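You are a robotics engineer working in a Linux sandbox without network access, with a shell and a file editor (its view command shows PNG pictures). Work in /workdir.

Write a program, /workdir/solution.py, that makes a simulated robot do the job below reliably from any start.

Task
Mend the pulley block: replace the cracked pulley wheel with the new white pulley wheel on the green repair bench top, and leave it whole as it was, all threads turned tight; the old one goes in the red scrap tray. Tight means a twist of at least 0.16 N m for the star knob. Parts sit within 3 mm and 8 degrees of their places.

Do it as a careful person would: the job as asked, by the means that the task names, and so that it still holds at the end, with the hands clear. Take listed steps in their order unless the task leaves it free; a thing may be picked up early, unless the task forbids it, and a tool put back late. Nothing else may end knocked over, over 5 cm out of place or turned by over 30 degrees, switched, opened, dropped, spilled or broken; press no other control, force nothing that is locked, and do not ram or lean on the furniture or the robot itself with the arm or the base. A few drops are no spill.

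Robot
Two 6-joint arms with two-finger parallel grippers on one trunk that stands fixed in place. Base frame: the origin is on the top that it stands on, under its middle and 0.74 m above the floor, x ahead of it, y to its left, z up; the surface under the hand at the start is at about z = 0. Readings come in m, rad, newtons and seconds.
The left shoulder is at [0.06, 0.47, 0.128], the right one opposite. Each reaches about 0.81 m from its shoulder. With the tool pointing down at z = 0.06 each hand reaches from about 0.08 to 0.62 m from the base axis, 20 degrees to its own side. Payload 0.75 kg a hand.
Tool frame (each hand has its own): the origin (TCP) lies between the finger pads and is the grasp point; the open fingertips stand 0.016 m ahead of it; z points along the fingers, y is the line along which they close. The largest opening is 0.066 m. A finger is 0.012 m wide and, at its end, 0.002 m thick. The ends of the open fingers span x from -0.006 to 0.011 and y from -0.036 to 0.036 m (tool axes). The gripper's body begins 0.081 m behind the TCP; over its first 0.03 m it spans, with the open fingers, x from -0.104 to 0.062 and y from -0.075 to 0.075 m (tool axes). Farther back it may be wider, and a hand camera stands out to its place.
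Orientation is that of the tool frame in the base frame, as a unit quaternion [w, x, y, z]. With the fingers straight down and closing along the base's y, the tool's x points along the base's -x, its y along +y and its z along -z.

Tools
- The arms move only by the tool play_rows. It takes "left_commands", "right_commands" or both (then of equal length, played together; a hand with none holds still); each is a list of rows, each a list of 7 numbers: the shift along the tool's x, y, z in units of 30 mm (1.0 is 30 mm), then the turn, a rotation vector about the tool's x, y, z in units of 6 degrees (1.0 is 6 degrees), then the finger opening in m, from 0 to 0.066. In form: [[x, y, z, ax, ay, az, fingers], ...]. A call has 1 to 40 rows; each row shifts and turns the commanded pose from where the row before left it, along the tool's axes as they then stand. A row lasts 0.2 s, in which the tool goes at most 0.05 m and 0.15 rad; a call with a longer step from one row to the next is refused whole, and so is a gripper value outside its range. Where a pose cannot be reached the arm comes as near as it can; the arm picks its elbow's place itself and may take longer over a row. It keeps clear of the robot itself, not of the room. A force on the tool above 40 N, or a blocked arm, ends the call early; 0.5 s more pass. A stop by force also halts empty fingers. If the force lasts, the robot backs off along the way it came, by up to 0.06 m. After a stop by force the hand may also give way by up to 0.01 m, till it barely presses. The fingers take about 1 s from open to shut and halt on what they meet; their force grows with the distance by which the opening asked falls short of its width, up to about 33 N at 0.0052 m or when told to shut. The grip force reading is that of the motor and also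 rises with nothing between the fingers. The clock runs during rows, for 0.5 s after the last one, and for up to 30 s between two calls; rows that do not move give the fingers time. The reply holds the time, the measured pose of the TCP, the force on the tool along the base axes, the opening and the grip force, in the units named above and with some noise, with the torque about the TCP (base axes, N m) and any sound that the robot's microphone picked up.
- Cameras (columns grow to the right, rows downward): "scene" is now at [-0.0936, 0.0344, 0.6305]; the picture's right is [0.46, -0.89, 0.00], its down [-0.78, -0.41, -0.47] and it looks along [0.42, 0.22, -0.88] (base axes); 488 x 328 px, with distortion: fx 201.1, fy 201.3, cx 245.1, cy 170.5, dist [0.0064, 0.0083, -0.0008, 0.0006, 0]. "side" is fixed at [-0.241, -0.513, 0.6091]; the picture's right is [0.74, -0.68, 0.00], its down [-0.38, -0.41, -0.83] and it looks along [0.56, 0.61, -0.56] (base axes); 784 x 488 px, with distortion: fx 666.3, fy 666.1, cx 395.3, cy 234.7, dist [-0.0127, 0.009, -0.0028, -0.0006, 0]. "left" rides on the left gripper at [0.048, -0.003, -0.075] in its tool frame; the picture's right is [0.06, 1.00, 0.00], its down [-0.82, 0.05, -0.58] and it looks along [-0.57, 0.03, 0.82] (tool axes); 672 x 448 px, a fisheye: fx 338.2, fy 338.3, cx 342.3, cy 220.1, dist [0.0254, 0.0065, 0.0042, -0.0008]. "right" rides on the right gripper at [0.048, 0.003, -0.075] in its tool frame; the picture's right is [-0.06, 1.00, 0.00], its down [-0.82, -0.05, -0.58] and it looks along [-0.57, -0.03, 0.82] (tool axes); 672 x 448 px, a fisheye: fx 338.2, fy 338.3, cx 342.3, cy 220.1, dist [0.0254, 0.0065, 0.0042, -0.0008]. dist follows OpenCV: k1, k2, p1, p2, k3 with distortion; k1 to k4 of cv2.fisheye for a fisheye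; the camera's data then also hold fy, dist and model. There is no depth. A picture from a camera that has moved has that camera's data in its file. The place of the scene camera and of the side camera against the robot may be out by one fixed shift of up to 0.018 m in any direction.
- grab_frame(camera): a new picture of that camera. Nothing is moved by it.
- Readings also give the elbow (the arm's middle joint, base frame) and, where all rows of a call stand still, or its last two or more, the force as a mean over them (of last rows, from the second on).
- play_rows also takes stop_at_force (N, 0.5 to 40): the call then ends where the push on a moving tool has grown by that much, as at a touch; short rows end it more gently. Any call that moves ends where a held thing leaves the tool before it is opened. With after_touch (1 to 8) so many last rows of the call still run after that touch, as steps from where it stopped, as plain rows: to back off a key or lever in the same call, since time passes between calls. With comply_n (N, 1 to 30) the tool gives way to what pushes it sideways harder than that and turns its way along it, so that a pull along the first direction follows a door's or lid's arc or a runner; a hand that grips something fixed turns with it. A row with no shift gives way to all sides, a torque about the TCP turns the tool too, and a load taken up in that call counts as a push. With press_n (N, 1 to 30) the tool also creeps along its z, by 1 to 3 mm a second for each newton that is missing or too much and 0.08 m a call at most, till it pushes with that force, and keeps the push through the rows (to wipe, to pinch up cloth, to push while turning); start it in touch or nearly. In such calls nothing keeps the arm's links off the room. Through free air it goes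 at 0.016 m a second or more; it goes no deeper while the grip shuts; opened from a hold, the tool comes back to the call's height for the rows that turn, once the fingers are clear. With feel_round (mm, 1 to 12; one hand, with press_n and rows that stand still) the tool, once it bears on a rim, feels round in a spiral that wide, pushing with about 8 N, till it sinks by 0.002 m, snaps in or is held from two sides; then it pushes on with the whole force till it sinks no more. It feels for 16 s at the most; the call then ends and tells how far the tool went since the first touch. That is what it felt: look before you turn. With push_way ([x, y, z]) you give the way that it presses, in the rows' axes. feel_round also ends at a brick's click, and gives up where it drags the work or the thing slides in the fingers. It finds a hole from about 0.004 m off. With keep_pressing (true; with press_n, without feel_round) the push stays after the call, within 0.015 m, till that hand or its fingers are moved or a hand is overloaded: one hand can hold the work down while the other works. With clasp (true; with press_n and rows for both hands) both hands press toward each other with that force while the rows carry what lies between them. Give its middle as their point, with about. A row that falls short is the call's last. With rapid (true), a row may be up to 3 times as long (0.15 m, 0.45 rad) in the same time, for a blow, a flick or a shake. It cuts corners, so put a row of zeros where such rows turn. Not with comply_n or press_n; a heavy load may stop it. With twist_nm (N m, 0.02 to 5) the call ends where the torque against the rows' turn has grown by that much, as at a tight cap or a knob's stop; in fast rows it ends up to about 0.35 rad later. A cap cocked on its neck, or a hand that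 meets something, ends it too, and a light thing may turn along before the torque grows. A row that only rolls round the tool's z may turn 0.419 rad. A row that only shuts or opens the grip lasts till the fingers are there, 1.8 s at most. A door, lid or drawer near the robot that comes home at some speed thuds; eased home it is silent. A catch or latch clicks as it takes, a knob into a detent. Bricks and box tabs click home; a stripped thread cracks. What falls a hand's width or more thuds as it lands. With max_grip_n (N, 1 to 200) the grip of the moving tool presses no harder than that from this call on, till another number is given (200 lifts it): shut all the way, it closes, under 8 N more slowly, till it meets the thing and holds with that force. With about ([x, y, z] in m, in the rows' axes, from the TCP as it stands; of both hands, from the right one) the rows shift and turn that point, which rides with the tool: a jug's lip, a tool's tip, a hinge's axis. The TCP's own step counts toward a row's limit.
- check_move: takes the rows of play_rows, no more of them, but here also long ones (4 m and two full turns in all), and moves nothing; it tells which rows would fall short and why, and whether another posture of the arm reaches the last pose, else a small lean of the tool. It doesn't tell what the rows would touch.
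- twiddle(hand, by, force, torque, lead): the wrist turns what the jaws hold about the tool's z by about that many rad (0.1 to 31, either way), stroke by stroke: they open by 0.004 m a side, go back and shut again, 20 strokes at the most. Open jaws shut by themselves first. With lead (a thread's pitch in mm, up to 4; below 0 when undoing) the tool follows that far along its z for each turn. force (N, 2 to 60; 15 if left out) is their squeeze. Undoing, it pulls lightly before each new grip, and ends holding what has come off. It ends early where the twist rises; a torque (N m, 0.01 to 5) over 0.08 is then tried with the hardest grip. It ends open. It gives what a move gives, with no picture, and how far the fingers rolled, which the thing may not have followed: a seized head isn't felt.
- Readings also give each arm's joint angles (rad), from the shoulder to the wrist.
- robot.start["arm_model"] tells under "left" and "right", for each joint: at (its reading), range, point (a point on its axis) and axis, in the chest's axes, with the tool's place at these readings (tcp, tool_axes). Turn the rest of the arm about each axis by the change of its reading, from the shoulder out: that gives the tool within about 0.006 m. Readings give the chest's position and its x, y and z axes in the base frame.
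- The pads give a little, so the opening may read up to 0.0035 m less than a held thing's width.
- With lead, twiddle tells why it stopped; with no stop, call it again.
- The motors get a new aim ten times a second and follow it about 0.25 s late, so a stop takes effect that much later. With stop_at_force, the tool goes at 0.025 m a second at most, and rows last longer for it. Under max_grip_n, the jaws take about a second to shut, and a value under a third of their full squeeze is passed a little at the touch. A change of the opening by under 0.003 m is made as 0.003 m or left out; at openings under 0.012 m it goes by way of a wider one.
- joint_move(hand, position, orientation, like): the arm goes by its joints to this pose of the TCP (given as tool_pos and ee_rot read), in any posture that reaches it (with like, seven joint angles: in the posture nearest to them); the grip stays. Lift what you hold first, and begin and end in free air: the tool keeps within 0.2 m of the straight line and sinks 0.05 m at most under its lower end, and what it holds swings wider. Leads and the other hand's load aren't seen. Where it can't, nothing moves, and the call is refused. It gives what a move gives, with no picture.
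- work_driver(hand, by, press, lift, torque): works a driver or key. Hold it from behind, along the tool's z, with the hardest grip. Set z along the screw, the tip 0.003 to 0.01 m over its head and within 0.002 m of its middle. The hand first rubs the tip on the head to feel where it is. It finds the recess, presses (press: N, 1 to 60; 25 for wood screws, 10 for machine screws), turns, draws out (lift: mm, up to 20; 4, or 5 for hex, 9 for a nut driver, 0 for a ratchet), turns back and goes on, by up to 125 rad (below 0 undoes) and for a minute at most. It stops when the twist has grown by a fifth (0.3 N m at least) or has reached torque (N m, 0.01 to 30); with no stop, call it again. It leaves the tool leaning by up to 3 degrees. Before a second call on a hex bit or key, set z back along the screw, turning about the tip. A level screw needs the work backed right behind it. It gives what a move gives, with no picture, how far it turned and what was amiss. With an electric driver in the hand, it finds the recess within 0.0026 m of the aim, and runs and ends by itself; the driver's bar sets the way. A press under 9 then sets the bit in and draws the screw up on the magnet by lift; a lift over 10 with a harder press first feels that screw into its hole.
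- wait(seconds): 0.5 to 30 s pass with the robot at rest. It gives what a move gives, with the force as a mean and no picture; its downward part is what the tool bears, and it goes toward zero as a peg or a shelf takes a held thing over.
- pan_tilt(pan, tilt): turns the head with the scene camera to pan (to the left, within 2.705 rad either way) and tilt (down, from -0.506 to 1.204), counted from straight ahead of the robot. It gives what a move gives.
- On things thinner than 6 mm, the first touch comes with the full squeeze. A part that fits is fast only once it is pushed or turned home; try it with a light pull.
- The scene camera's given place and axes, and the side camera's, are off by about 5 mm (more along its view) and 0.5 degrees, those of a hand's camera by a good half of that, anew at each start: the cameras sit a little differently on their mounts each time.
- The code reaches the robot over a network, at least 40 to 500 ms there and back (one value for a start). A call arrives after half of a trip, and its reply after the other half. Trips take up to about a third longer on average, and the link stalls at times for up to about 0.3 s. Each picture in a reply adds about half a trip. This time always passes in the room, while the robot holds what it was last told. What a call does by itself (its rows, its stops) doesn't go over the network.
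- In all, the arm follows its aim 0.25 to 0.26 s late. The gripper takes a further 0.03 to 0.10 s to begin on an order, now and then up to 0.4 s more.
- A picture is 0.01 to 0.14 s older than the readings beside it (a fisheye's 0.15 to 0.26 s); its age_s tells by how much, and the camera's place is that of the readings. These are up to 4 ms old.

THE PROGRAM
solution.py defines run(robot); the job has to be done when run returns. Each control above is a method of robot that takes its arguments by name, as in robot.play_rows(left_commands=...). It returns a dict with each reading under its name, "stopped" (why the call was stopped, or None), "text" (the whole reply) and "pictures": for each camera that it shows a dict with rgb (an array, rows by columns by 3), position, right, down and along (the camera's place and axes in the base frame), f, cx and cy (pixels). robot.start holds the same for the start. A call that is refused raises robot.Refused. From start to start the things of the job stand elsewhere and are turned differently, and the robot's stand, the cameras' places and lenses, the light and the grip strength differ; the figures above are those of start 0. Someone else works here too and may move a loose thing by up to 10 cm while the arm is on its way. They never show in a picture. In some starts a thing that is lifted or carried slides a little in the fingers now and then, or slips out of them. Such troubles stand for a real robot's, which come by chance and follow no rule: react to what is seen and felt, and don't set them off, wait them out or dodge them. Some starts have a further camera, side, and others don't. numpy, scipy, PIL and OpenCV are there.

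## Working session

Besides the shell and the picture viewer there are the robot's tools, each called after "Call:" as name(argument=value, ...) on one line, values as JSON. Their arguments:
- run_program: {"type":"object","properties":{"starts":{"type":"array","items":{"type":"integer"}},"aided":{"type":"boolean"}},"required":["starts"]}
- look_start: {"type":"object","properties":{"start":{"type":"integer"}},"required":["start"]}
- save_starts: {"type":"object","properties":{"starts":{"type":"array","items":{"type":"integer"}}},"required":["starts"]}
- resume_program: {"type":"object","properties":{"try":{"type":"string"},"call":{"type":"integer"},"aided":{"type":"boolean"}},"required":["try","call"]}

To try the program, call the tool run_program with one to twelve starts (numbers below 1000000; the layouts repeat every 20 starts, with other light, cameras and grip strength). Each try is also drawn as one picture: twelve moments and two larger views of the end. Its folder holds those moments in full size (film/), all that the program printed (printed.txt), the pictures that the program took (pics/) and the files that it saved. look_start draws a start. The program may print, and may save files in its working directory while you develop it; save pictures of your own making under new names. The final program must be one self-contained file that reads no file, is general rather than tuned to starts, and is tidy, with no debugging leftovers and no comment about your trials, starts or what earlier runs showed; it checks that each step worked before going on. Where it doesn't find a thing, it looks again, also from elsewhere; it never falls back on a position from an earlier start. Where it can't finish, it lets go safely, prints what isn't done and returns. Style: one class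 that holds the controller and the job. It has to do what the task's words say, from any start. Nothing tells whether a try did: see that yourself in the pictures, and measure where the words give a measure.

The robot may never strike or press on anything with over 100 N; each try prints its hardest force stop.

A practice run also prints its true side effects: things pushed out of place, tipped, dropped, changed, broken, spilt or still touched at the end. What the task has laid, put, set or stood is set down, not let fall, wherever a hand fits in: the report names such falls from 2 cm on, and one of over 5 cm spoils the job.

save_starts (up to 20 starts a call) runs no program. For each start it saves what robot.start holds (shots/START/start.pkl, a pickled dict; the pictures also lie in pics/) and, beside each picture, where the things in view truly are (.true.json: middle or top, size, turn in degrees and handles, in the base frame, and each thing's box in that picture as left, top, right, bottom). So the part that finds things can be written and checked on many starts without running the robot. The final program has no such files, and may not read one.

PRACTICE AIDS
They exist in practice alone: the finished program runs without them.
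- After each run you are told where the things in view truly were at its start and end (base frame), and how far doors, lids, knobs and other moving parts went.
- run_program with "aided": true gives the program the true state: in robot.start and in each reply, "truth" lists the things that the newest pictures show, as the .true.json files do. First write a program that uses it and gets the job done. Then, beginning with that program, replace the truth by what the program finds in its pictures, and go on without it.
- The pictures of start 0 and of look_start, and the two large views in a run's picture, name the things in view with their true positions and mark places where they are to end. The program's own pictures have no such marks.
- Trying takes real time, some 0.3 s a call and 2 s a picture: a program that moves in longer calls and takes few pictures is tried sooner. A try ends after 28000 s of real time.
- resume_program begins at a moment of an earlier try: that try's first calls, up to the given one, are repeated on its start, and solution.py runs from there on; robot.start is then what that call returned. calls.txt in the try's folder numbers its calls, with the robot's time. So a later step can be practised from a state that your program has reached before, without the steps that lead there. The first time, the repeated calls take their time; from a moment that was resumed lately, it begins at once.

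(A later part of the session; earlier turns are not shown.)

Call:
run_program(starts=[40,41,42,43,44,45,48,53], aided=true)

```text
start 40: the program ran to its end; ended at 435 s after 204 calls; force stops 0; side effects: none; picture: runs/017_start40/film.png
truly, at the start (base frame, m): white pulley wheel middle [0.25, 0.1, 0.037], turned -90.0 degrees; white pulley wheel middle [0.175, 0.279, 0.009], turned 71.0 degrees; cover plate middle [0.25, 0.057, 0.058], turned -90.0 degrees; thick washer middle [0.25, 0.1, 0.066], turned -90.0 degrees; thick washer middle [0.25, 0.014, 0.066], turned -90.0 degrees; star knob middle [0.25, 0.1, 0.084], turned -90.0 degrees; star knob middle [0.25, 0.014, 0.084], turned -90.0 degrees; cracked pulley wheel middle [0.25, 0.015, 0.037], turned -90.0 degrees; red scrap tray top [0.174, -0.145, 0.004], turned -79.0 degrees; pulley leaflet middle [0.513, -0.055, 0.133], turned -86.0 degrees; tap body middle [0.318, -0.312, 0.032], turned -90.0 degrees; valve stem middle [0.23, -0.288, 0.041], turned -90.0 degrees; red scrap tray middle [0.174, -0.145, 0.016], turned -79.0 degrees; axle plate middle [0.25, 0.057, 0.047], turned -90.0 degrees; valve stem middle [0.23, -0.333, 0.041], turned -90.0 degrees; black gasket middle [0.23, -0.374, 0.039], turned -90.0 degrees
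truly, at the end (base frame, m): brass spacer middle [0.25, 0.101, 0.05], turned -91.0 degrees; white pulley wheel middle [0.251, 0.101, 0.037], turned -91.0 degrees; brass spacer middle [0.196, 0.065, 0.008], turned -171.0 degrees; white pulley wheel middle [0.175, 0.279, 0.009], turned 71.0 degrees; cover plate middle [0.176, 0.086, 0.008], turned -105.0 degrees; thick washer middle [0.094, 0.17, 0.004], turned 94.0 degrees; thick washer middle [0.141, 0.068, 0.004], turned -50.0 degrees; star knob middle [0.22, 0.195, 0.014], turned -91.0 degrees; star knob middle [0.119, 0.06, 0.018], turned 134.0 degrees; cracked pulley wheel middle [0.251, 0.015, 0.037], turned -90.0 degrees; red scrap tray top [0.174, -0.145, 0.004], turned -79.0 degrees; black gasket middle [0.23, -0.374, 0.039], turned -90.0 degrees; black gasket middle [0.23, -0.416, 0.039], turned -90.0 degrees; tap body middle [0.318, -0.392, 0.032], turned -90.0 degrees; valve stem middle [0.23, -0.333, 0.041], turned -90.0 degrees; tap body middle [0.318, -0.312, 0.032], turned -90.0 degrees

start 41: the program crashed; ended at 176 s after 72 calls; force stops 0; side effects: none; picture: runs/017_start41/film.png
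truly, at the start (base frame, m): white pulley wheel middle [0.25, 0.1, 0.037], turned -90.0 degrees; white pulley wheel middle [0.351, 0.064, 0.009], turned 30.0 degrees; cover plate middle [0.25, 0.057, 0.058], turned -90.0 degrees; thick washer middle [0.25, 0.1, 0.066], turned -90.0 degrees; thick washer middle [0.25, 0.014, 0.066], turned -90.0 degrees; star knob middle [0.25, 0.1, 0.084], turned -90.0 degrees; star knob middle [0.25, 0.014, 0.084], turned -90.0 degrees; cracked pulley wheel middle [0.25, 0.015, 0.037], turned -90.0 degrees; red scrap tray top [0.135, -0.131, 0.004], turned -85.0 degrees; pulley leaflet middle [0.559, -0.046, 0.133], turned -76.0 degrees; axle plate middle [0.25, 0.057, 0.047], turned -90.0 degrees; red scrap tray middle [0.135, -0.131, 0.016], turned -85.0 degrees; tap body middle [0.318, -0.312, 0.032], turned -90.0 degrees; valve stem middle [0.23, -0.288, 0.041], turned -90.0 degrees; valve stem middle [0.23, -0.333, 0.041], turned -90.0 degrees; black gasket middle [0.23, -0.374, 0.039], turned -90.0 degrees
truly, at the end (base frame, m): white pulley wheel middle [0.25, 0.1, 0.037], turned -90.0 degrees; white pulley wheel middle [0.351, 0.064, 0.009], turned 30.0 degrees; cover plate middle [0.25, 0.057, 0.058], turned -90.0 degrees; thick washer middle [0.25, 0.1, 0.066], turned -90.0 degrees; thick washer middle [0.25, 0.014, 0.066], turned -90.0 degrees; star knob middle [0.25, 0.1, 0.084], turned -90.0 degrees; star knob middle [0.243, 0.047, 0.078], turned 145.0 degrees; cracked pulley wheel middle [0.25, 0.014, 0.037], turned -90.0 degrees; red scrap tray top [0.135, -0.131, 0.004], turned -85.0 degrees; black gasket middle [0.23, -0.374, 0.039], turned -90.0 degrees; black gasket middle [0.23, -0.416, 0.039], turned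 -90.0 degrees; tap body middle [0.318, -0.392, 0.032], turned -90.0 degrees; valve stem middle [0.23, -0.333, 0.041], turned -90.0 degrees; tap body middle [0.318, -0.312, 0.032], turned -90.0 degrees; valve stem middle [0.23, -0.288, 0.041], turned -90.0 degrees; red scrap tray middle [0.135, -0.131, 0.016], turned -85.0 degrees
truly, parts that move: yellow welcome box right lid wing turns from 90 (shut) to 0 (open) degrees: 0 at the start, 0 to 0 on the way, 0 at the end
Traceback (most recent call last):
  File "solution.py", line 9, in run
    j.get(a,part)
    ~~~~~^^^^^^^^
  File "/workdir/frozen/job.py", line 1255, in get
    (self.take_off if part.seated else self.fetch)(arm, part)
    ~~~~~~~~~~~~~~~~~~~~~~~~~~~~~~~~~~~~~~~~~~~~~~^^^^^^^^^^^
  File "/workdir/frozen/job.py", line 1241, in take_off
    self.unscrew(arm, part)
    ~~~~~~~~~~~~^^^^^^^^^^^
  File "/workdir/frozen/job.py", line 1339, in unscrew
    self.reach_knob(arm, part)
    ~~~~~~~~~~~~~~~^^^^^^^^^^^
  File "/workdir/frozen/job.py", line 1304, in reach_knob
    G = self.above_seat(arm, part, part.T[2, 3] + FACES['knob'].z1)
  File "/workdir/frozen/job.py", line 1230, in above_seat
    self.travel(arm, raised(G, top + TIP + 0.012 - G[2, 3]))
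    ~~~~~~~~~~~^^^^^^^^^^^^^^^^^^^^^^^^^^^^^^^^^^^^^^^^^^^^^
  File "/workdir/frozen/job.py", line 1012, in travel
    self.move(arm, *(self.drawn_in(arm, raised(T, z - T[2, 3]), 0.598) for T, z in zip(path, heights)), goal)
    ~~~~~~~~~^^^^^^^^^^^^^^^^^^^^^^^^^^^^^^^^^^^^^^^^^^^^^^^^^^^^^^^^^^^^^^^^^^^^^^^^^^^^^^^^^^^^^^^^^^^^^^^^
  File "/workdir/frozen/job.py", line 689, in move
    self.play(arm, commands, still)
    ~~~~~~~~~^^^^^^^^^^^^^^^^^^^^^^
  File "/workdir/frozen/exp3.py", line 22, in play
    try: return super().play(a,commands,*k,**o)
                ~~~~~~~~~~~~^^^^^^^^^^^^^^^^^^^
  File "/workdir/frozen/job.py", line 631, in play
    stopped = self.note(self.robot.play_rows(**{arm.name + '_commands': rows}, **options))['stopped']
                        ~~~~~~~~~~~~~~~~~~~~^^^^^^^^^^^^^^^^^^^^^^^^^^^^^^^^^^^^^^^^^^^^^
  File "/workdir/dev/drop.py", line 15, in play_rows
    return Spy.__getattr__(s,'play_rows')(**a)
           ~~~~~~~~~~~~~~~~~~~~~~~~~~~~~~^^^^^
  File "/workdir/dev/dbg.py", line 11, in g
    r=f(**a);s.n+=1
Refused: row 1 steps farther than a row can; nothing moved

start 42: the program crashed; ended at 162 s after 66 calls; force stops 0; side effects: pb knob is still touched; picture: runs/017_start42/film.png
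truly, at the start (base frame, m): white pulley wheel middle [0.25, 0.1, 0.037], turned -90.0 degrees; white pulley wheel middle [0.154, 0.154, 0.009], turned 176.0 degrees; cover plate middle [0.25, 0.057, 0.058], turned -90.0 degrees; thick washer middle [0.25, 0.1, 0.066], turned -90.0 degrees; thick washer middle [0.25, 0.014, 0.066], turned -90.0 degrees; star knob middle [0.25, 0.1, 0.084], turned -90.0 degrees; star knob middle [0.25, 0.014, 0.084], turned -90.0 degrees; cracked pulley wheel middle [0.25, 0.015, 0.037], turned -90.0 degrees; red scrap tray top [0.134, -0.154, 0.004], turned -87.0 degrees; tap body middle [0.318, -0.312, 0.032], turned -90.0 degrees; valve stem middle [0.23, -0.288, 0.041], turned -90.0 degrees; axle plate middle [0.25, 0.057, 0.047], turned -90.0 degrees; pulley leaflet middle [0.543, 0.145, 0.133], turned -86.0 degrees; red scrap tray middle [0.134, -0.154, 0.016], turned -87.0 degrees; valve stem middle [0.23, -0.333, 0.041], turned -90.0 degrees; black gasket middle [0.23, -0.374, 0.039], turned -90.0 degrees
truly, at the end (base frame, m): white pulley wheel middle [0.251, 0.1, 0.037], turned -91.0 degrees; white pulley wheel middle [0.154, 0.154, 0.009], turned 176.0 degrees; cover plate middle [0.251, 0.057, 0.058], turned -90.0 degrees; thick washer middle [0.251, 0.1, 0.066], turned -90.0 degrees; thick washer middle [0.25, 0.014, 0.066], turned -90.0 degrees; star knob middle [0.25, 0.1, 0.084], turned -90.0 degrees; star knob middle [0.25, 0.014, 0.093], turned 143.0 degrees; cracked pulley wheel middle [0.25, 0.014, 0.037], turned -90.0 degrees; red scrap tray top [0.134, -0.154, 0.004], turned -87.0 degrees; axle plate middle [0.25, 0.057, 0.047], turned -90.0 degrees; black gasket middle [0.23, -0.374, 0.039], turned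 -90.0 degrees; black gasket middle [0.23, -0.416, 0.039], turned -90.0 degrees; tap body middle [0.318, -0.392, 0.032], turned -90.0 degrees; valve stem middle [0.23, -0.333, 0.041], turned -90.0 degrees; tap body middle [0.318, -0.312, 0.032], turned -90.0 degrees; valve stem middle [0.23, -0.288, 0.041], turned -90.0 degrees
truly, parts that move: yellow welcome box lid flap turns from 90 (shut) to 0 (open) degrees: 0 at the start, 0 to 0 on the way, 0 at the end
Traceback (most recent call last):
  File "solution.py", line 19, in run
    if part.seated: j.lay_aside(part)
                    ~~~~~~~~~~~^^^^^^
  File "/workdir/frozen/job.py", line 1424, in lay_aside
    self.get(self.main, part)
    ~~~~~~~~^^^^^^^^^^^^^^^^^
  File "/workdir/frozen/job.py", line 1255, in get
    (self.take_off if part.seated else self.fetch)(arm, part)
    ~~~~~~~~~~~~~~~~~~~~~~~~~~~~~~~~~~~~~~~~~~~~~~^^^^^^^^^^^
  File "/workdir/frozen/job.py", line 1241, in take_off
    self.unscrew(arm, part)
    ~~~~~~~~~~~~^^^^^^^^^^^
  File "/workdir/frozen/job.py", line 1343, in unscrew
    self.stroke(arm, part, -(part.thread - 1.5 if -1.5 < part.thread - angle < 0.9 and part.thread > 2 else angle))
    ~~~~~~~~~~~^^^^^^^^^^^^^^^^^^^^^^^^^^^^^^^^^^^^^^^^^^^^^^^^^^^^^^^^^^^^^^^^^^^^^^^^^^^^^^^^^^^^^^^^^^^^^^^^^^^^
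  File "/workdir/frozen/exp3.py", line 61, in stroke
    r=super().stroke(a,p,angle,**o);j.p('stroke %.2f'%angle,r,'turns %.2f'%(p.thread/6.283),'off',(j.tool(a)[:3,3]-(p.T@GRIPS['knob'].tool)[:3,3])*1e3,'w',a.width,'Fz',j.force(a),'Tz',j.torque(a));return r
  File "/workdir/frozen/job.py", line 1321, in stroke
    free = self.roll(arm, angle, still=1, max_grip_n=20 if arm.held else 15, **options)
  File "/workdir/frozen/job.py", line 1299, in roll
    return self.play(arm, rows + [start @ pose(turn=(0, 0, angle * (k + 1) / count)) for k in range(count)], **options)
           ~~~~~~~~~^^^^^^^^^^^^^^^^^^^^^^^^^^^^^^^^^^^^^^^^^^^^^^^^^^^^^^^^^^^^^^^^^^^^^^^^^^^^^^^^^^^^^^^^^^^^^^^^^^^
  File "/workdir/frozen/exp3.py", line 22, in play
    try: return super().play(a,commands,*k,**o)
                ~~~~~~~~~~~~^^^^^^^^^^^^^^^^^^^
  File "/workdir/frozen/job.py", line 640, in play
    raise RuntimeError(f'the {arm.name} arm was {stopped}')
RuntimeError: the left arm was stopped in row 5 (left hand): the held thing left the tool; the commanded pose is now the measured one

start 43: the program crashed; ended at 172 s after 67 calls; force stops 0; side effects: pb knob is still touched; picture: runs/017_start43/film.png
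truly, at the start (base frame, m): white pulley wheel middle [0.25, 0.101, 0.037], turned -90.0 degrees; white pulley wheel middle [0.368, 0.029, 0.009], turned 66.0 degrees; cover plate middle [0.25, 0.058, 0.058], turned -90.0 degrees; thick washer middle [0.25, 0.101, 0.066], turned -90.0 degrees; thick washer middle [0.25, 0.015, 0.066], turned -90.0 degrees; star knob middle [0.25, 0.101, 0.084], turned -90.0 degrees; star knob middle [0.25, 0.015, 0.084], turned -90.0 degrees; cracked pulley wheel middle [0.25, 0.015, 0.037], turned -90.0 degrees; red scrap tray top [0.343, -0.144, 0.004], turned -74.0 degrees; red scrap tray middle [0.343, -0.144, 0.016], turned -74.0 degrees; pulley leaflet middle [0.556, -0.073, 0.133], turned -97.0 degrees; axle plate middle [0.25, 0.058, 0.047], turned -90.0 degrees; tap body middle [0.318, -0.312, 0.032], turned -90.0 degrees; valve stem middle [0.23, -0.287, 0.041], turned -90.0 degrees; valve stem middle [0.23, -0.332, 0.041], turned -90.0 degrees; black gasket middle [0.23, -0.374, 0.039], turned -90.0 degrees
truly, at the end (base frame, m): white pulley wheel middle [0.251, 0.1, 0.037], turned -91.0 degrees; white pulley wheel middle [0.368, 0.029, 0.009], turned 66.0 degrees; cover plate middle [0.251, 0.057, 0.058], turned -91.0 degrees; thick washer middle [0.251, 0.1, 0.066], turned -90.0 degrees; thick washer middle [0.25, 0.014, 0.066], turned -90.0 degrees; star knob middle [0.251, 0.1, 0.084], turned -90.0 degrees; star knob middle [0.251, 0.014, 0.093], turned 144.0 degrees; cracked pulley wheel middle [0.25, 0.014, 0.037], turned -91.0 degrees; red scrap tray top [0.343, -0.144, 0.004], turned -74.0 degrees; axle plate middle [0.251, 0.057, 0.047], turned -90.0 degrees; black gasket middle [0.23, -0.416, 0.039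], turned -90.0 degrees; black gasket middle [0.23, -0.374, 0.039], turned -90.0 degrees; tap body middle [0.318, -0.392, 0.032], turned -90.0 degrees; valve stem middle [0.23, -0.332, 0.041], turned -90.0 degrees; tap body middle [0.318, -0.312, 0.032], turned -90.0 degrees; valve stem middle [0.23, -0.287, 0.041], turned -90.0 degrees
truly, parts that move: yellow welcome box lid flap turns from 90 (shut) to 0 (open) degrees: 0 at the start, 0 to 0 on the way, 0 at the end
Traceback (most recent call last):
  File "solution.py", line 19, in run
    if part.seated: j.lay_aside(part)
                    ~~~~~~~~~~~^^^^^^
  File "/workdir/frozen/job.py", line 1424, in lay_aside
    self.get(self.main, part)
    ~~~~~~~~^^^^^^^^^^^^^^^^^
  File "/workdir/frozen/job.py", line 1255, in get
    (self.take_off if part.seated else self.fetch)(arm, part)
    ~~~~~~~~~~~~~~~~~~~~~~~~~~~~~~~~~~~~~~~~~~~~~~^^^^^^^^^^^
  File "/workdir/frozen/job.py", line 1241, in take_off
    self.unscrew(arm, part)
    ~~~~~~~~~~~~^^^^^^^^^^^
  File "/workdir/frozen/job.py", line 1343, in unscrew
    self.stroke(arm, part, -(part.thread - 1.5 if -1.5 < part.thread - angle < 0.9 and part.thread > 2 else angle))
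    ~~~~~~~~~~~^^^^^^^^^^^^^^^^^^^^^^^^^^^^^^^^^^^^^^^^^^^^^^^^^^^^^^^^^^^^^^^^^^^^^^^^^^^^^^^^^^^^^^^^^^^^^^^^^^^^
  File "/workdir/frozen/exp3.py", line 61, in stroke
    r=super().stroke(a,p,angle,**o);j.p('stroke %.2f'%angle,r,'turns %.2f'%(p.thread/6.283),'off',(j.tool(a)[:3,3]-(p.T@GRIPS['knob'].tool)[:3,3])*1e3,'w',a.width,'Fz',j.force(a),'Tz',j.torque(a));return r
  File "/workdir/frozen/job.py", line 1321, in stroke
    free = self.roll(arm, angle, still=1, max_grip_n=20 if arm.held else 15, **options)
  File "/workdir/frozen/job.py", line 1299, in roll
    return self.play(arm, rows + [start @ pose(turn=(0, 0, angle * (k + 1) / count)) for k in range(count)], **options)
           ~~~~~~~~~^^^^^^^^^^^^^^^^^^^^^^^^^^^^^^^^^^^^^^^^^^^^^^^^^^^^^^^^^^^^^^^^^^^^^^^^^^^^^^^^^^^^^^^^^^^^^^^^^^^
  File "/workdir/frozen/exp3.py", line 22, in play
    try: return super().play(a,commands,*k,**o)
                ~~~~~~~~~~~~^^^^^^^^^^^^^^^^^^^
  File "/workdir/frozen/job.py", line 640, in play
    raise RuntimeError(f'the {arm.name} arm was {stopped}')
RuntimeError: the left arm was stopped in row 6 (left hand): the held thing left the tool; the commanded pose is now the measured one

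start 44: the program crashed; ended at 172 s after 64 calls; force stops 0; side effects: pb knob is still touched; picture: runs/017_start44/film.png
truly, at the start (base frame, m): white pulley wheel middle [0.25, 0.05, 0.037], turned -90.0 degrees; white pulley wheel middle [0.231, 0.201, 0.009], turned -165.0 degrees; cover plate middle [0.25, 0.007, 0.058], turned -90.0 degrees; thick washer middle [0.25, 0.05, 0.066], turned -90.0 degrees; thick washer middle [0.25, -0.036, 0.066], turned -90.0 degrees; star knob middle [0.25, 0.05, 0.084], turned -90.0 degrees; star knob middle [0.25, -0.036, 0.084], turned -90.0 degrees; cracked pulley wheel middle [0.25, -0.035, 0.037], turned -90.0 degrees; red scrap tray top [0.32, -0.211, 0.004], turned -119.0 degrees; red scrap tray middle [0.32, -0.211, 0.016], turned -119.0 degrees; tap body middle [0.318, -0.362, 0.032], turned -90.0 degrees; valve stem middle [0.23, -0.338, 0.041], turned -90.0 degrees; axle plate middle [0.25, 0.007, 0.047], turned -90.0 degrees; valve stem middle [0.23, -0.383, 0.041], turned -90.0 degrees; tap body middle [0.318, -0.442, 0.032], turned -90.0 degrees; black gasket middle [0.23, -0.424, 0.039], turned -90.0 degrees
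truly, at the end (base frame, m): white pulley wheel middle [0.251, 0.05, 0.037], turned -91.0 degrees; white pulley wheel middle [0.231, 0.201, 0.009], turned -165.0 degrees; cover plate middle [0.251, 0.007, 0.058], turned -90.0 degrees; thick washer middle [0.251, 0.05, 0.066], turned -91.0 degrees; thick washer middle [0.25, -0.035, 0.066], turned -90.0 degrees; star knob middle [0.251, 0.05, 0.084], turned -90.0 degrees; star knob middle [0.251, -0.036, 0.093], turned 139.0 degrees; cracked pulley wheel middle [0.25, -0.036, 0.037], turned -91.0 degrees; red scrap tray top [0.32, -0.211, 0.004], turned -119.0 degrees; axle plate middle [0.25, 0.007, 0.047], turned -90.0 degrees; black gasket middle [0.23, -0.424, 0.039], turned -90.0 degrees; valve stem middle [0.23, -0.383, 0.041], turned -90.0 degrees; tap body middle [0.318, -0.362, 0.032], turned -90.0 degrees; valve stem middle [0.23, -0.338, 0.041], turned -90.0 degrees; tap body middle [0.318, -0.442, 0.032], turned -90.0 degrees; black gasket middle [0.23, -0.466, 0.039], turned -90.0 degrees
truly, parts that move: yellow welcome box lid flap turns from 90 (shut) to 0 (open) degrees: 0 at the start, 0 to 0 on the way, 0 at the end
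Traceback (most recent call last):
  File "solution.py", line 19, in run
    if part.seated: j.lay_aside(part)
                    ~~~~~~~~~~~^^^^^^
  File "/workdir/frozen/job.py", line 1424, in lay_aside
    self.get(self.main, part)
    ~~~~~~~~^^^^^^^^^^^^^^^^^
  File "/workdir/frozen/job.py", line 1255, in get
    (self.take_off if part.seated else self.fetch)(arm, part)
    ~~~~~~~~~~~~~~~~~~~~~~~~~~~~~~~~~~~~~~~~~~~~~~^^^^^^^^^^^
  File "/workdir/frozen/job.py", line 1241, in take_off
    self.unscrew(arm, part)
    ~~~~~~~~~~~~^^^^^^^^^^^
  File "/workdir/frozen/job.py", line 1343, in unscrew
    self.stroke(arm, part, -(part.thread - 1.5 if -1.5 < part.thread - angle < 0.9 and part.thread > 2 else angle))
    ~~~~~~~~~~~^^^^^^^^^^^^^^^^^^^^^^^^^^^^^^^^^^^^^^^^^^^^^^^^^^^^^^^^^^^^^^^^^^^^^^^^^^^^^^^^^^^^^^^^^^^^^^^^^^^^
  File "/workdir/frozen/exp3.py", line 61, in stroke
    r=super().stroke(a,p,angle,**o);j.p('stroke %.2f'%angle,r,'turns %.2f'%(p.thread/6.283),'off',(j.tool(a)[:3,3]-(p.T@GRIPS['knob'].tool)[:3,3])*1e3,'w',a.width,'Fz',j.force(a),'Tz',j.torque(a));return r
  File "/workdir/frozen/job.py", line 1321, in stroke
    free = self.roll(arm, angle, still=1, max_grip_n=20 if arm.held else 15, **options)
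  File "/workdir/frozen/job.py", line 1299, in roll
    return self.play(arm, rows + [start @ pose(turn=(0, 0, angle * (k + 1) / count)) for k in range(count)], **options)
           ~~~~~~~~~^^^^^^^^^^^^^^^^^^^^^^^^^^^^^^^^^^^^^^^^^^^^^^^^^^^^^^^^^^^^^^^^^^^^^^^^^^^^^^^^^^^^^^^^^^^^^^^^^^^
  File "/workdir/frozen/exp3.py", line 22, in play
    try: return super().play(a,commands,*k,**o)
                ~~~~~~~~~~~~^^^^^^^^^^^^^^^^^^^
  File "/workdir/frozen/job.py", line 640, in play
    raise RuntimeError(f'the {arm.name} arm was {stopped}')
RuntimeError: the left arm was stopped in row 5 (left hand): the held thing left the tool; the commanded pose is now the measured one

start 45: the program ran to its end; ended at 438 s after 216 calls; force stops 0; side effects: pb wheel old was dropped, not set down; picture: runs/017_start45/film.png
truly, at the start (base frame, m): white pulley wheel middle [0.25, 0.101, 0.037], turned -90.0 degrees; white pulley wheel middle [0.085, 0.223, 0.009], turned 138.0 degrees; cover plate middle [0.25, 0.058, 0.058], turned -90.0 degrees; thick washer middle [0.25, 0.101, 0.066], turned -90.0 degrees; thick washer middle [0.25, 0.015, 0.066], turned -90.0 degrees; star knob middle [0.25, 0.101, 0.084], turned -90.0 degrees; star knob middle [0.25, 0.015, 0.084], turned -90.0 degrees; cracked pulley wheel middle [0.25, 0.015, 0.037], turned -90.0 degrees; red scrap tray top [0.22, -0.137, 0.004], turned -97.0 degrees; pulley leaflet middle [0.478, 0.07, 0.133], turned -80.0 degrees; axle plate middle [0.25, 0.058, 0.047], turned -90.0 degrees; red scrap tray middle [0.22, -0.137, 0.016], turned -97.0 degrees; tap body middle [0.318, -0.312, 0.032], turned -90.0 degrees; valve stem middle [0.23, -0.287, 0.041], turned -90.0 degrees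; valve stem middle [0.23, -0.332, 0.041], turned -90.0 degrees; black gasket middle [0.23, -0.374, 0.039], turned -90.0 degrees
truly, at the end (base frame, m): brass spacer middle [0.25, 0.101, 0.05], turned -90.0 degrees; white pulley wheel middle [0.25, 0.1, 0.037], turned -90.0 degrees; brass spacer middle [0.25, 0.014, 0.05], turned -81.0 degrees; white pulley wheel middle [0.085, 0.223, 0.009], turned 138.0 degrees; cover plate middle [0.19, 0.081, 0.004], turned -84.0 degrees; thick washer middle [-0.474, 0.129, 0.013], turned 0.0 degrees; thick washer middle [0.158, 0.011, 0.004], turned 42.0 degrees; star knob middle [0.101, 0.084, 0.018], turned 110.0 degrees; star knob middle [0.145, 0.042, 0.014], turned 81.0 degrees; cracked pulley wheel middle [0.25, 0.015, 0.037], turned -88.0 degrees; red scrap tray top [0.22, -0.137, 0.004], turned -97.0 degrees; black gasket middle [0.23, -0.374, 0.039], turned -90.0 degrees; black gasket middle [0.23, -0.416, 0.039], turned -90.0 degrees; tap body middle [0.318, -0.392, 0.032], turned -90.0 degrees; valve stem middle [0.23, -0.332, 0.041], turned -90.0 degrees; tap body middle [0.318, -0.312, 0.032], turned -90.0 degrees

start 48: the program crashed; ended at 263 s after 105 calls; force stops 0; side effects: pb knob is still touched; picture: runs/017_start48/film.png
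truly, at the start (base frame, m): white pulley wheel middle [0.25, 0.151, 0.037], turned -90.0 degrees; white pulley wheel middle [0.287, 0.356, 0.009], turned 81.0 degrees; cover plate middle [0.25, 0.108, 0.058], turned -90.0 degrees; thick washer middle [0.25, 0.151, 0.066], turned -90.0 degrees; thick washer middle [0.25, 0.065, 0.066], turned -90.0 degrees; star knob middle [0.25, 0.151, 0.084], turned -90.0 degrees; star knob middle [0.25, 0.065, 0.084], turned -90.0 degrees; cracked pulley wheel middle [0.25, 0.065, 0.037], turned -90.0 degrees; red scrap tray top [0.149, -0.088, 0.004], turned -117.0 degrees; pulley leaflet middle [0.544, 0.09, 0.133], turned -91.0 degrees; tap body middle [0.318, -0.262, 0.032], turned -90.0 degrees; axle plate middle [0.25, 0.108, 0.047], turned -90.0 degrees; valve stem middle [0.23, -0.237, 0.041], turned -90.0 degrees; red scrap tray middle [0.149, -0.088, 0.016], turned -117.0 degrees; valve stem middle [0.23, -0.282, 0.041], turned -90.0 degrees; tap body middle [0.318, -0.342, 0.032], turned -90.0 degrees
truly, at the end (base frame, m): white pulley wheel middle [0.251, 0.15, 0.037], turned -91.0 degrees; white pulley wheel middle [0.287, 0.356, 0.009], turned 81.0 degrees; cover plate middle [0.25, 0.107, 0.058], turned -91.0 degrees; thick washer middle [0.251, 0.15, 0.066], turned -91.0 degrees; thick washer middle [0.25, 0.064, 0.066], turned -91.0 degrees; star knob middle [0.25, 0.15, 0.093], turned 149.0 degrees; star knob middle [0.006, 0.237, 0.014], turned 33.0 degrees; cracked pulley wheel middle [0.25, 0.064, 0.037], turned -90.0 degrees; red scrap tray top [0.149, -0.088, 0.004], turned -117.0 degrees; axle plate middle [0.25, 0.107, 0.047], turned -90.0 degrees; black gasket middle [0.23, -0.366, 0.039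], turned -90.0 degrees; black gasket middle [0.23, -0.324, 0.039], turned -90.0 degrees; tap body middle [0.318, -0.342, 0.032], turned -90.0 degrees; valve stem middle [0.23, -0.282, 0.041], turned -90.0 degrees; tap body middle [0.318, -0.262, 0.032], turned -90.0 degrees; valve stem middle [0.23, -0.237, 0.041], turned -90.0 degrees
Traceback (most recent call last):
  File "solution.py", line 19, in run
    if part.seated: j.lay_aside(part)
                    ~~~~~~~~~~~^^^^^^
  File "/workdir/frozen/job.py", line 1424, in lay_aside
    self.get(self.main, part)
    ~~~~~~~~^^^^^^^^^^^^^^^^^
  File "/workdir/frozen/job.py", line 1255, in get
    (self.take_off if part.seated else self.fetch)(arm, part)
    ~~~~~~~~~~~~~~~~~~~~~~~~~~~~~~~~~~~~~~~~~~~~~~^^^^^^^^^^^
  File "/workdir/frozen/job.py", line 1241, in take_off
    self.unscrew(arm, part)
    ~~~~~~~~~~~~^^^^^^^^^^^
  File "/workdir/frozen/job.py", line 1343, in unscrew
    self.stroke(arm, part, -(part.thread - 1.5 if -1.5 < part.thread - angle < 0.9 and part.thread > 2 else angle))
    ~~~~~~~~~~~^^^^^^^^^^^^^^^^^^^^^^^^^^^^^^^^^^^^^^^^^^^^^^^^^^^^^^^^^^^^^^^^^^^^^^^^^^^^^^^^^^^^^^^^^^^^^^^^^^^^
  File "/workdir/frozen/exp3.py", line 61, in stroke
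    r=super().stroke(a,p,angle,**o);j.p('stroke %.2f'%angle,r,'turns %.2f'%(p.thread/6.283),'off',(j.tool(a)[:3,3]-(p.T@GRIPS['knob'].tool)[:3,3])*1e3,'w',a.width,'Fz',j.force(a),'Tz',j.torque(a));return r
  File "/workdir/frozen/job.py", line 1321, in stroke
    free = self.roll(arm, angle, still=1, max_grip_n=20 if arm.held else 15, **options)
  File "/workdir/frozen/job.py", line 1299, in roll
    return self.play(arm, rows + [start @ pose(turn=(0, 0, angle * (k + 1) / count)) for k in range(count)], **options)
           ~~~~~~~~~^^^^^^^^^^^^^^^^^^^^^^^^^^^^^^^^^^^^^^^^^^^^^^^^^^^^^^^^^^^^^^^^^^^^^^^^^^^^^^^^^^^^^^^^^^^^^^^^^^^
  File "/workdir/frozen/exp3.py", line 22, in play
    try: return super().play(a,commands,*k,**o)
                ~~~~~~~~~~~~^^^^^^^^^^^^^^^^^^^
  File "/workdir/frozen/job.py", line 640, in play
    raise RuntimeError(f'the {arm.name} arm was {stopped}')
RuntimeError: the left arm was stopped in row 5 (left hand): the held thing left the tool; the commanded pose is now the measured one

start 53: the program crashed; ended at 174 s after 64 calls; force stops 0; side effects: pb knob is still touched; picture: runs/017_start53/film.png
truly, at the start (base frame, m): white pulley wheel middle [0.25, 0.0, 0.037], turned -90.0 degrees; white pulley wheel middle [0.125, 0.037, 0.009], turned 129.0 degrees; cover plate middle [0.25, -0.043, 0.058], turned -90.0 degrees; thick washer middle [0.25, 0.0, 0.066], turned -90.0 degrees; thick washer middle [0.25, -0.086, 0.066], turned -90.0 degrees; star knob middle [0.25, 0.0, 0.084], turned -90.0 degrees; star knob middle [0.25, -0.086, 0.084], turned -90.0 degrees; cracked pulley wheel middle [0.25, -0.085, 0.037], turned -90.0 degrees; red scrap tray top [0.286, -0.265, 0.004], turned -80.0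 degrees; axle plate middle [0.25, -0.043, 0.047], turned -90.0 degrees; red scrap tray middle [0.286, -0.265, 0.016], turned -80.0 degrees; pulley leaflet middle [0.558, -0.109, 0.133], turned -87.0 degrees; valve stem middle [0.23, -0.388, 0.041], turned -90.0 degrees; tap body middle [0.318, -0.412, 0.032], turned -90.0 degrees; valve stem middle [0.23, -0.433, 0.041], turned -90.0 degrees; black gasket middle [0.23, -0.474, 0.039], turned -90.0 degrees
truly, at the end (base frame, m): white pulley wheel middle [0.255, 0.001, 0.04], turned -90.0 degrees; white pulley wheel middle [0.125, 0.037, 0.009], turned 129.0 degrees; cover plate middle [0.26, -0.042, 0.061], turned -90.0 degrees; thick washer middle [0.262, 0.001, 0.069], turned -90.0 degrees; thick washer middle [0.262, -0.085, 0.069], turned -90.0 degrees; star knob middle [0.268, 0.001, 0.095], turned 158.0 degrees; star knob middle [0.266, -0.085, 0.086], turned -90.0 degrees; cracked pulley wheel middle [0.255, -0.085, 0.04], turned -90.0 degrees; red scrap tray top [0.286, -0.265, 0.004], turned -80.0 degrees; axle plate middle [0.257, -0.042, 0.05], turned -90.0 degrees; red scrap tray middle [0.286, -0.265, 0.016], turned -80.0 degrees; pulley leaflet middle [0.558, -0.109, 0.133], turned -87.0 degrees; valve stem middle [0.23, -0.388, 0.041], turned -90.0 degrees; tap body middle [0.318, -0.412, 0.032], turned -90.0 degrees; yellow welcome box lid flap middle [-0.117, 0.215, 0.002], turned to 0.0 degrees (shut 90.0, open 0.0); valve stem middle [0.23, -0.433, 0.041], turned -90.0 degrees
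truly, parts that move: yellow welcome box lid flap turns from 90 (shut) to 0 (open) degrees: 0 at the start, 0 to 0 on the way, 0 at the end
Traceback (most recent call last):
  File "solution.py", line 19, in run
    if part.seated: j.lay_aside(part)
                    ~~~~~~~~~~~^^^^^^
  File "/workdir/frozen/job.py", line 1424, in lay_aside
    self.get(self.main, part)
    ~~~~~~~~^^^^^^^^^^^^^^^^^
  File "/workdir/frozen/job.py", line 1255, in get
    (self.take_off if part.seated else self.fetch)(arm, part)
    ~~~~~~~~~~~~~~~~~~~~~~~~~~~~~~~~~~~~~~~~~~~~~~^^^^^^^^^^^
  File "/workdir/frozen/job.py", line 1241, in take_off
    self.unscrew(arm, part)
    ~~~~~~~~~~~~^^^^^^^^^^^
  File "/workdir/frozen/job.py", line 1343, in unscrew
    self.stroke(arm, part, -(part.thread - 1.5 if -1.5 < part.thread - angle < 0.9 and part.thread > 2 else angle))
    ~~~~~~~~~~~^^^^^^^^^^^^^^^^^^^^^^^^^^^^^^^^^^^^^^^^^^^^^^^^^^^^^^^^^^^^^^^^^^^^^^^^^^^^^^^^^^^^^^^^^^^^^^^^^^^^
  File "/workdir/frozen/exp3.py", line 61, in stroke
    r=super().stroke(a,p,angle,**o);j.p('stroke %.2f'%angle,r,'turns %.2f'%(p.thread/6.283),'off',(j.tool(a)[:3,3]-(p.T@GRIPS['knob'].tool)[:3,3])*1e3,'w',a.width,'Fz',j.force(a),'Tz',j.torque(a));return r
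  File "/workdir/frozen/job.py", line 1321, in stroke
    free = self.roll(arm, angle, still=1, max_grip_n=20 if arm.held else 15, **options)
  File "/workdir/frozen/job.py", line 1299, in roll
    return self.play(arm, rows + [start @ pose(turn=(0, 0, angle * (k + 1) / count)) for k in range(count)], **options)
           ~~~~~~~~~^^^^^^^^^^^^^^^^^^^^^^^^^^^^^^^^^^^^^^^^^^^^^^^^^^^^^^^^^^^^^^^^^^^^^^^^^^^^^^^^^^^^^^^^^^^^^^^^^^^
  File "/workdir/frozen/exp3.py", line 22, in play
    try: return super().play(a,commands,*k,**o)
                ~~~~~~~~~~~~^^^^^^^^^^^^^^^^^^^
  File "/workdir/frozen/job.py", line 640, in play
    raise RuntimeError(f'the {arm.name} arm was {stopped}')
RuntimeError: the right arm was stopped in row 6 (right hand): the held thing left the tool; the commanded pose is now the measured one
```

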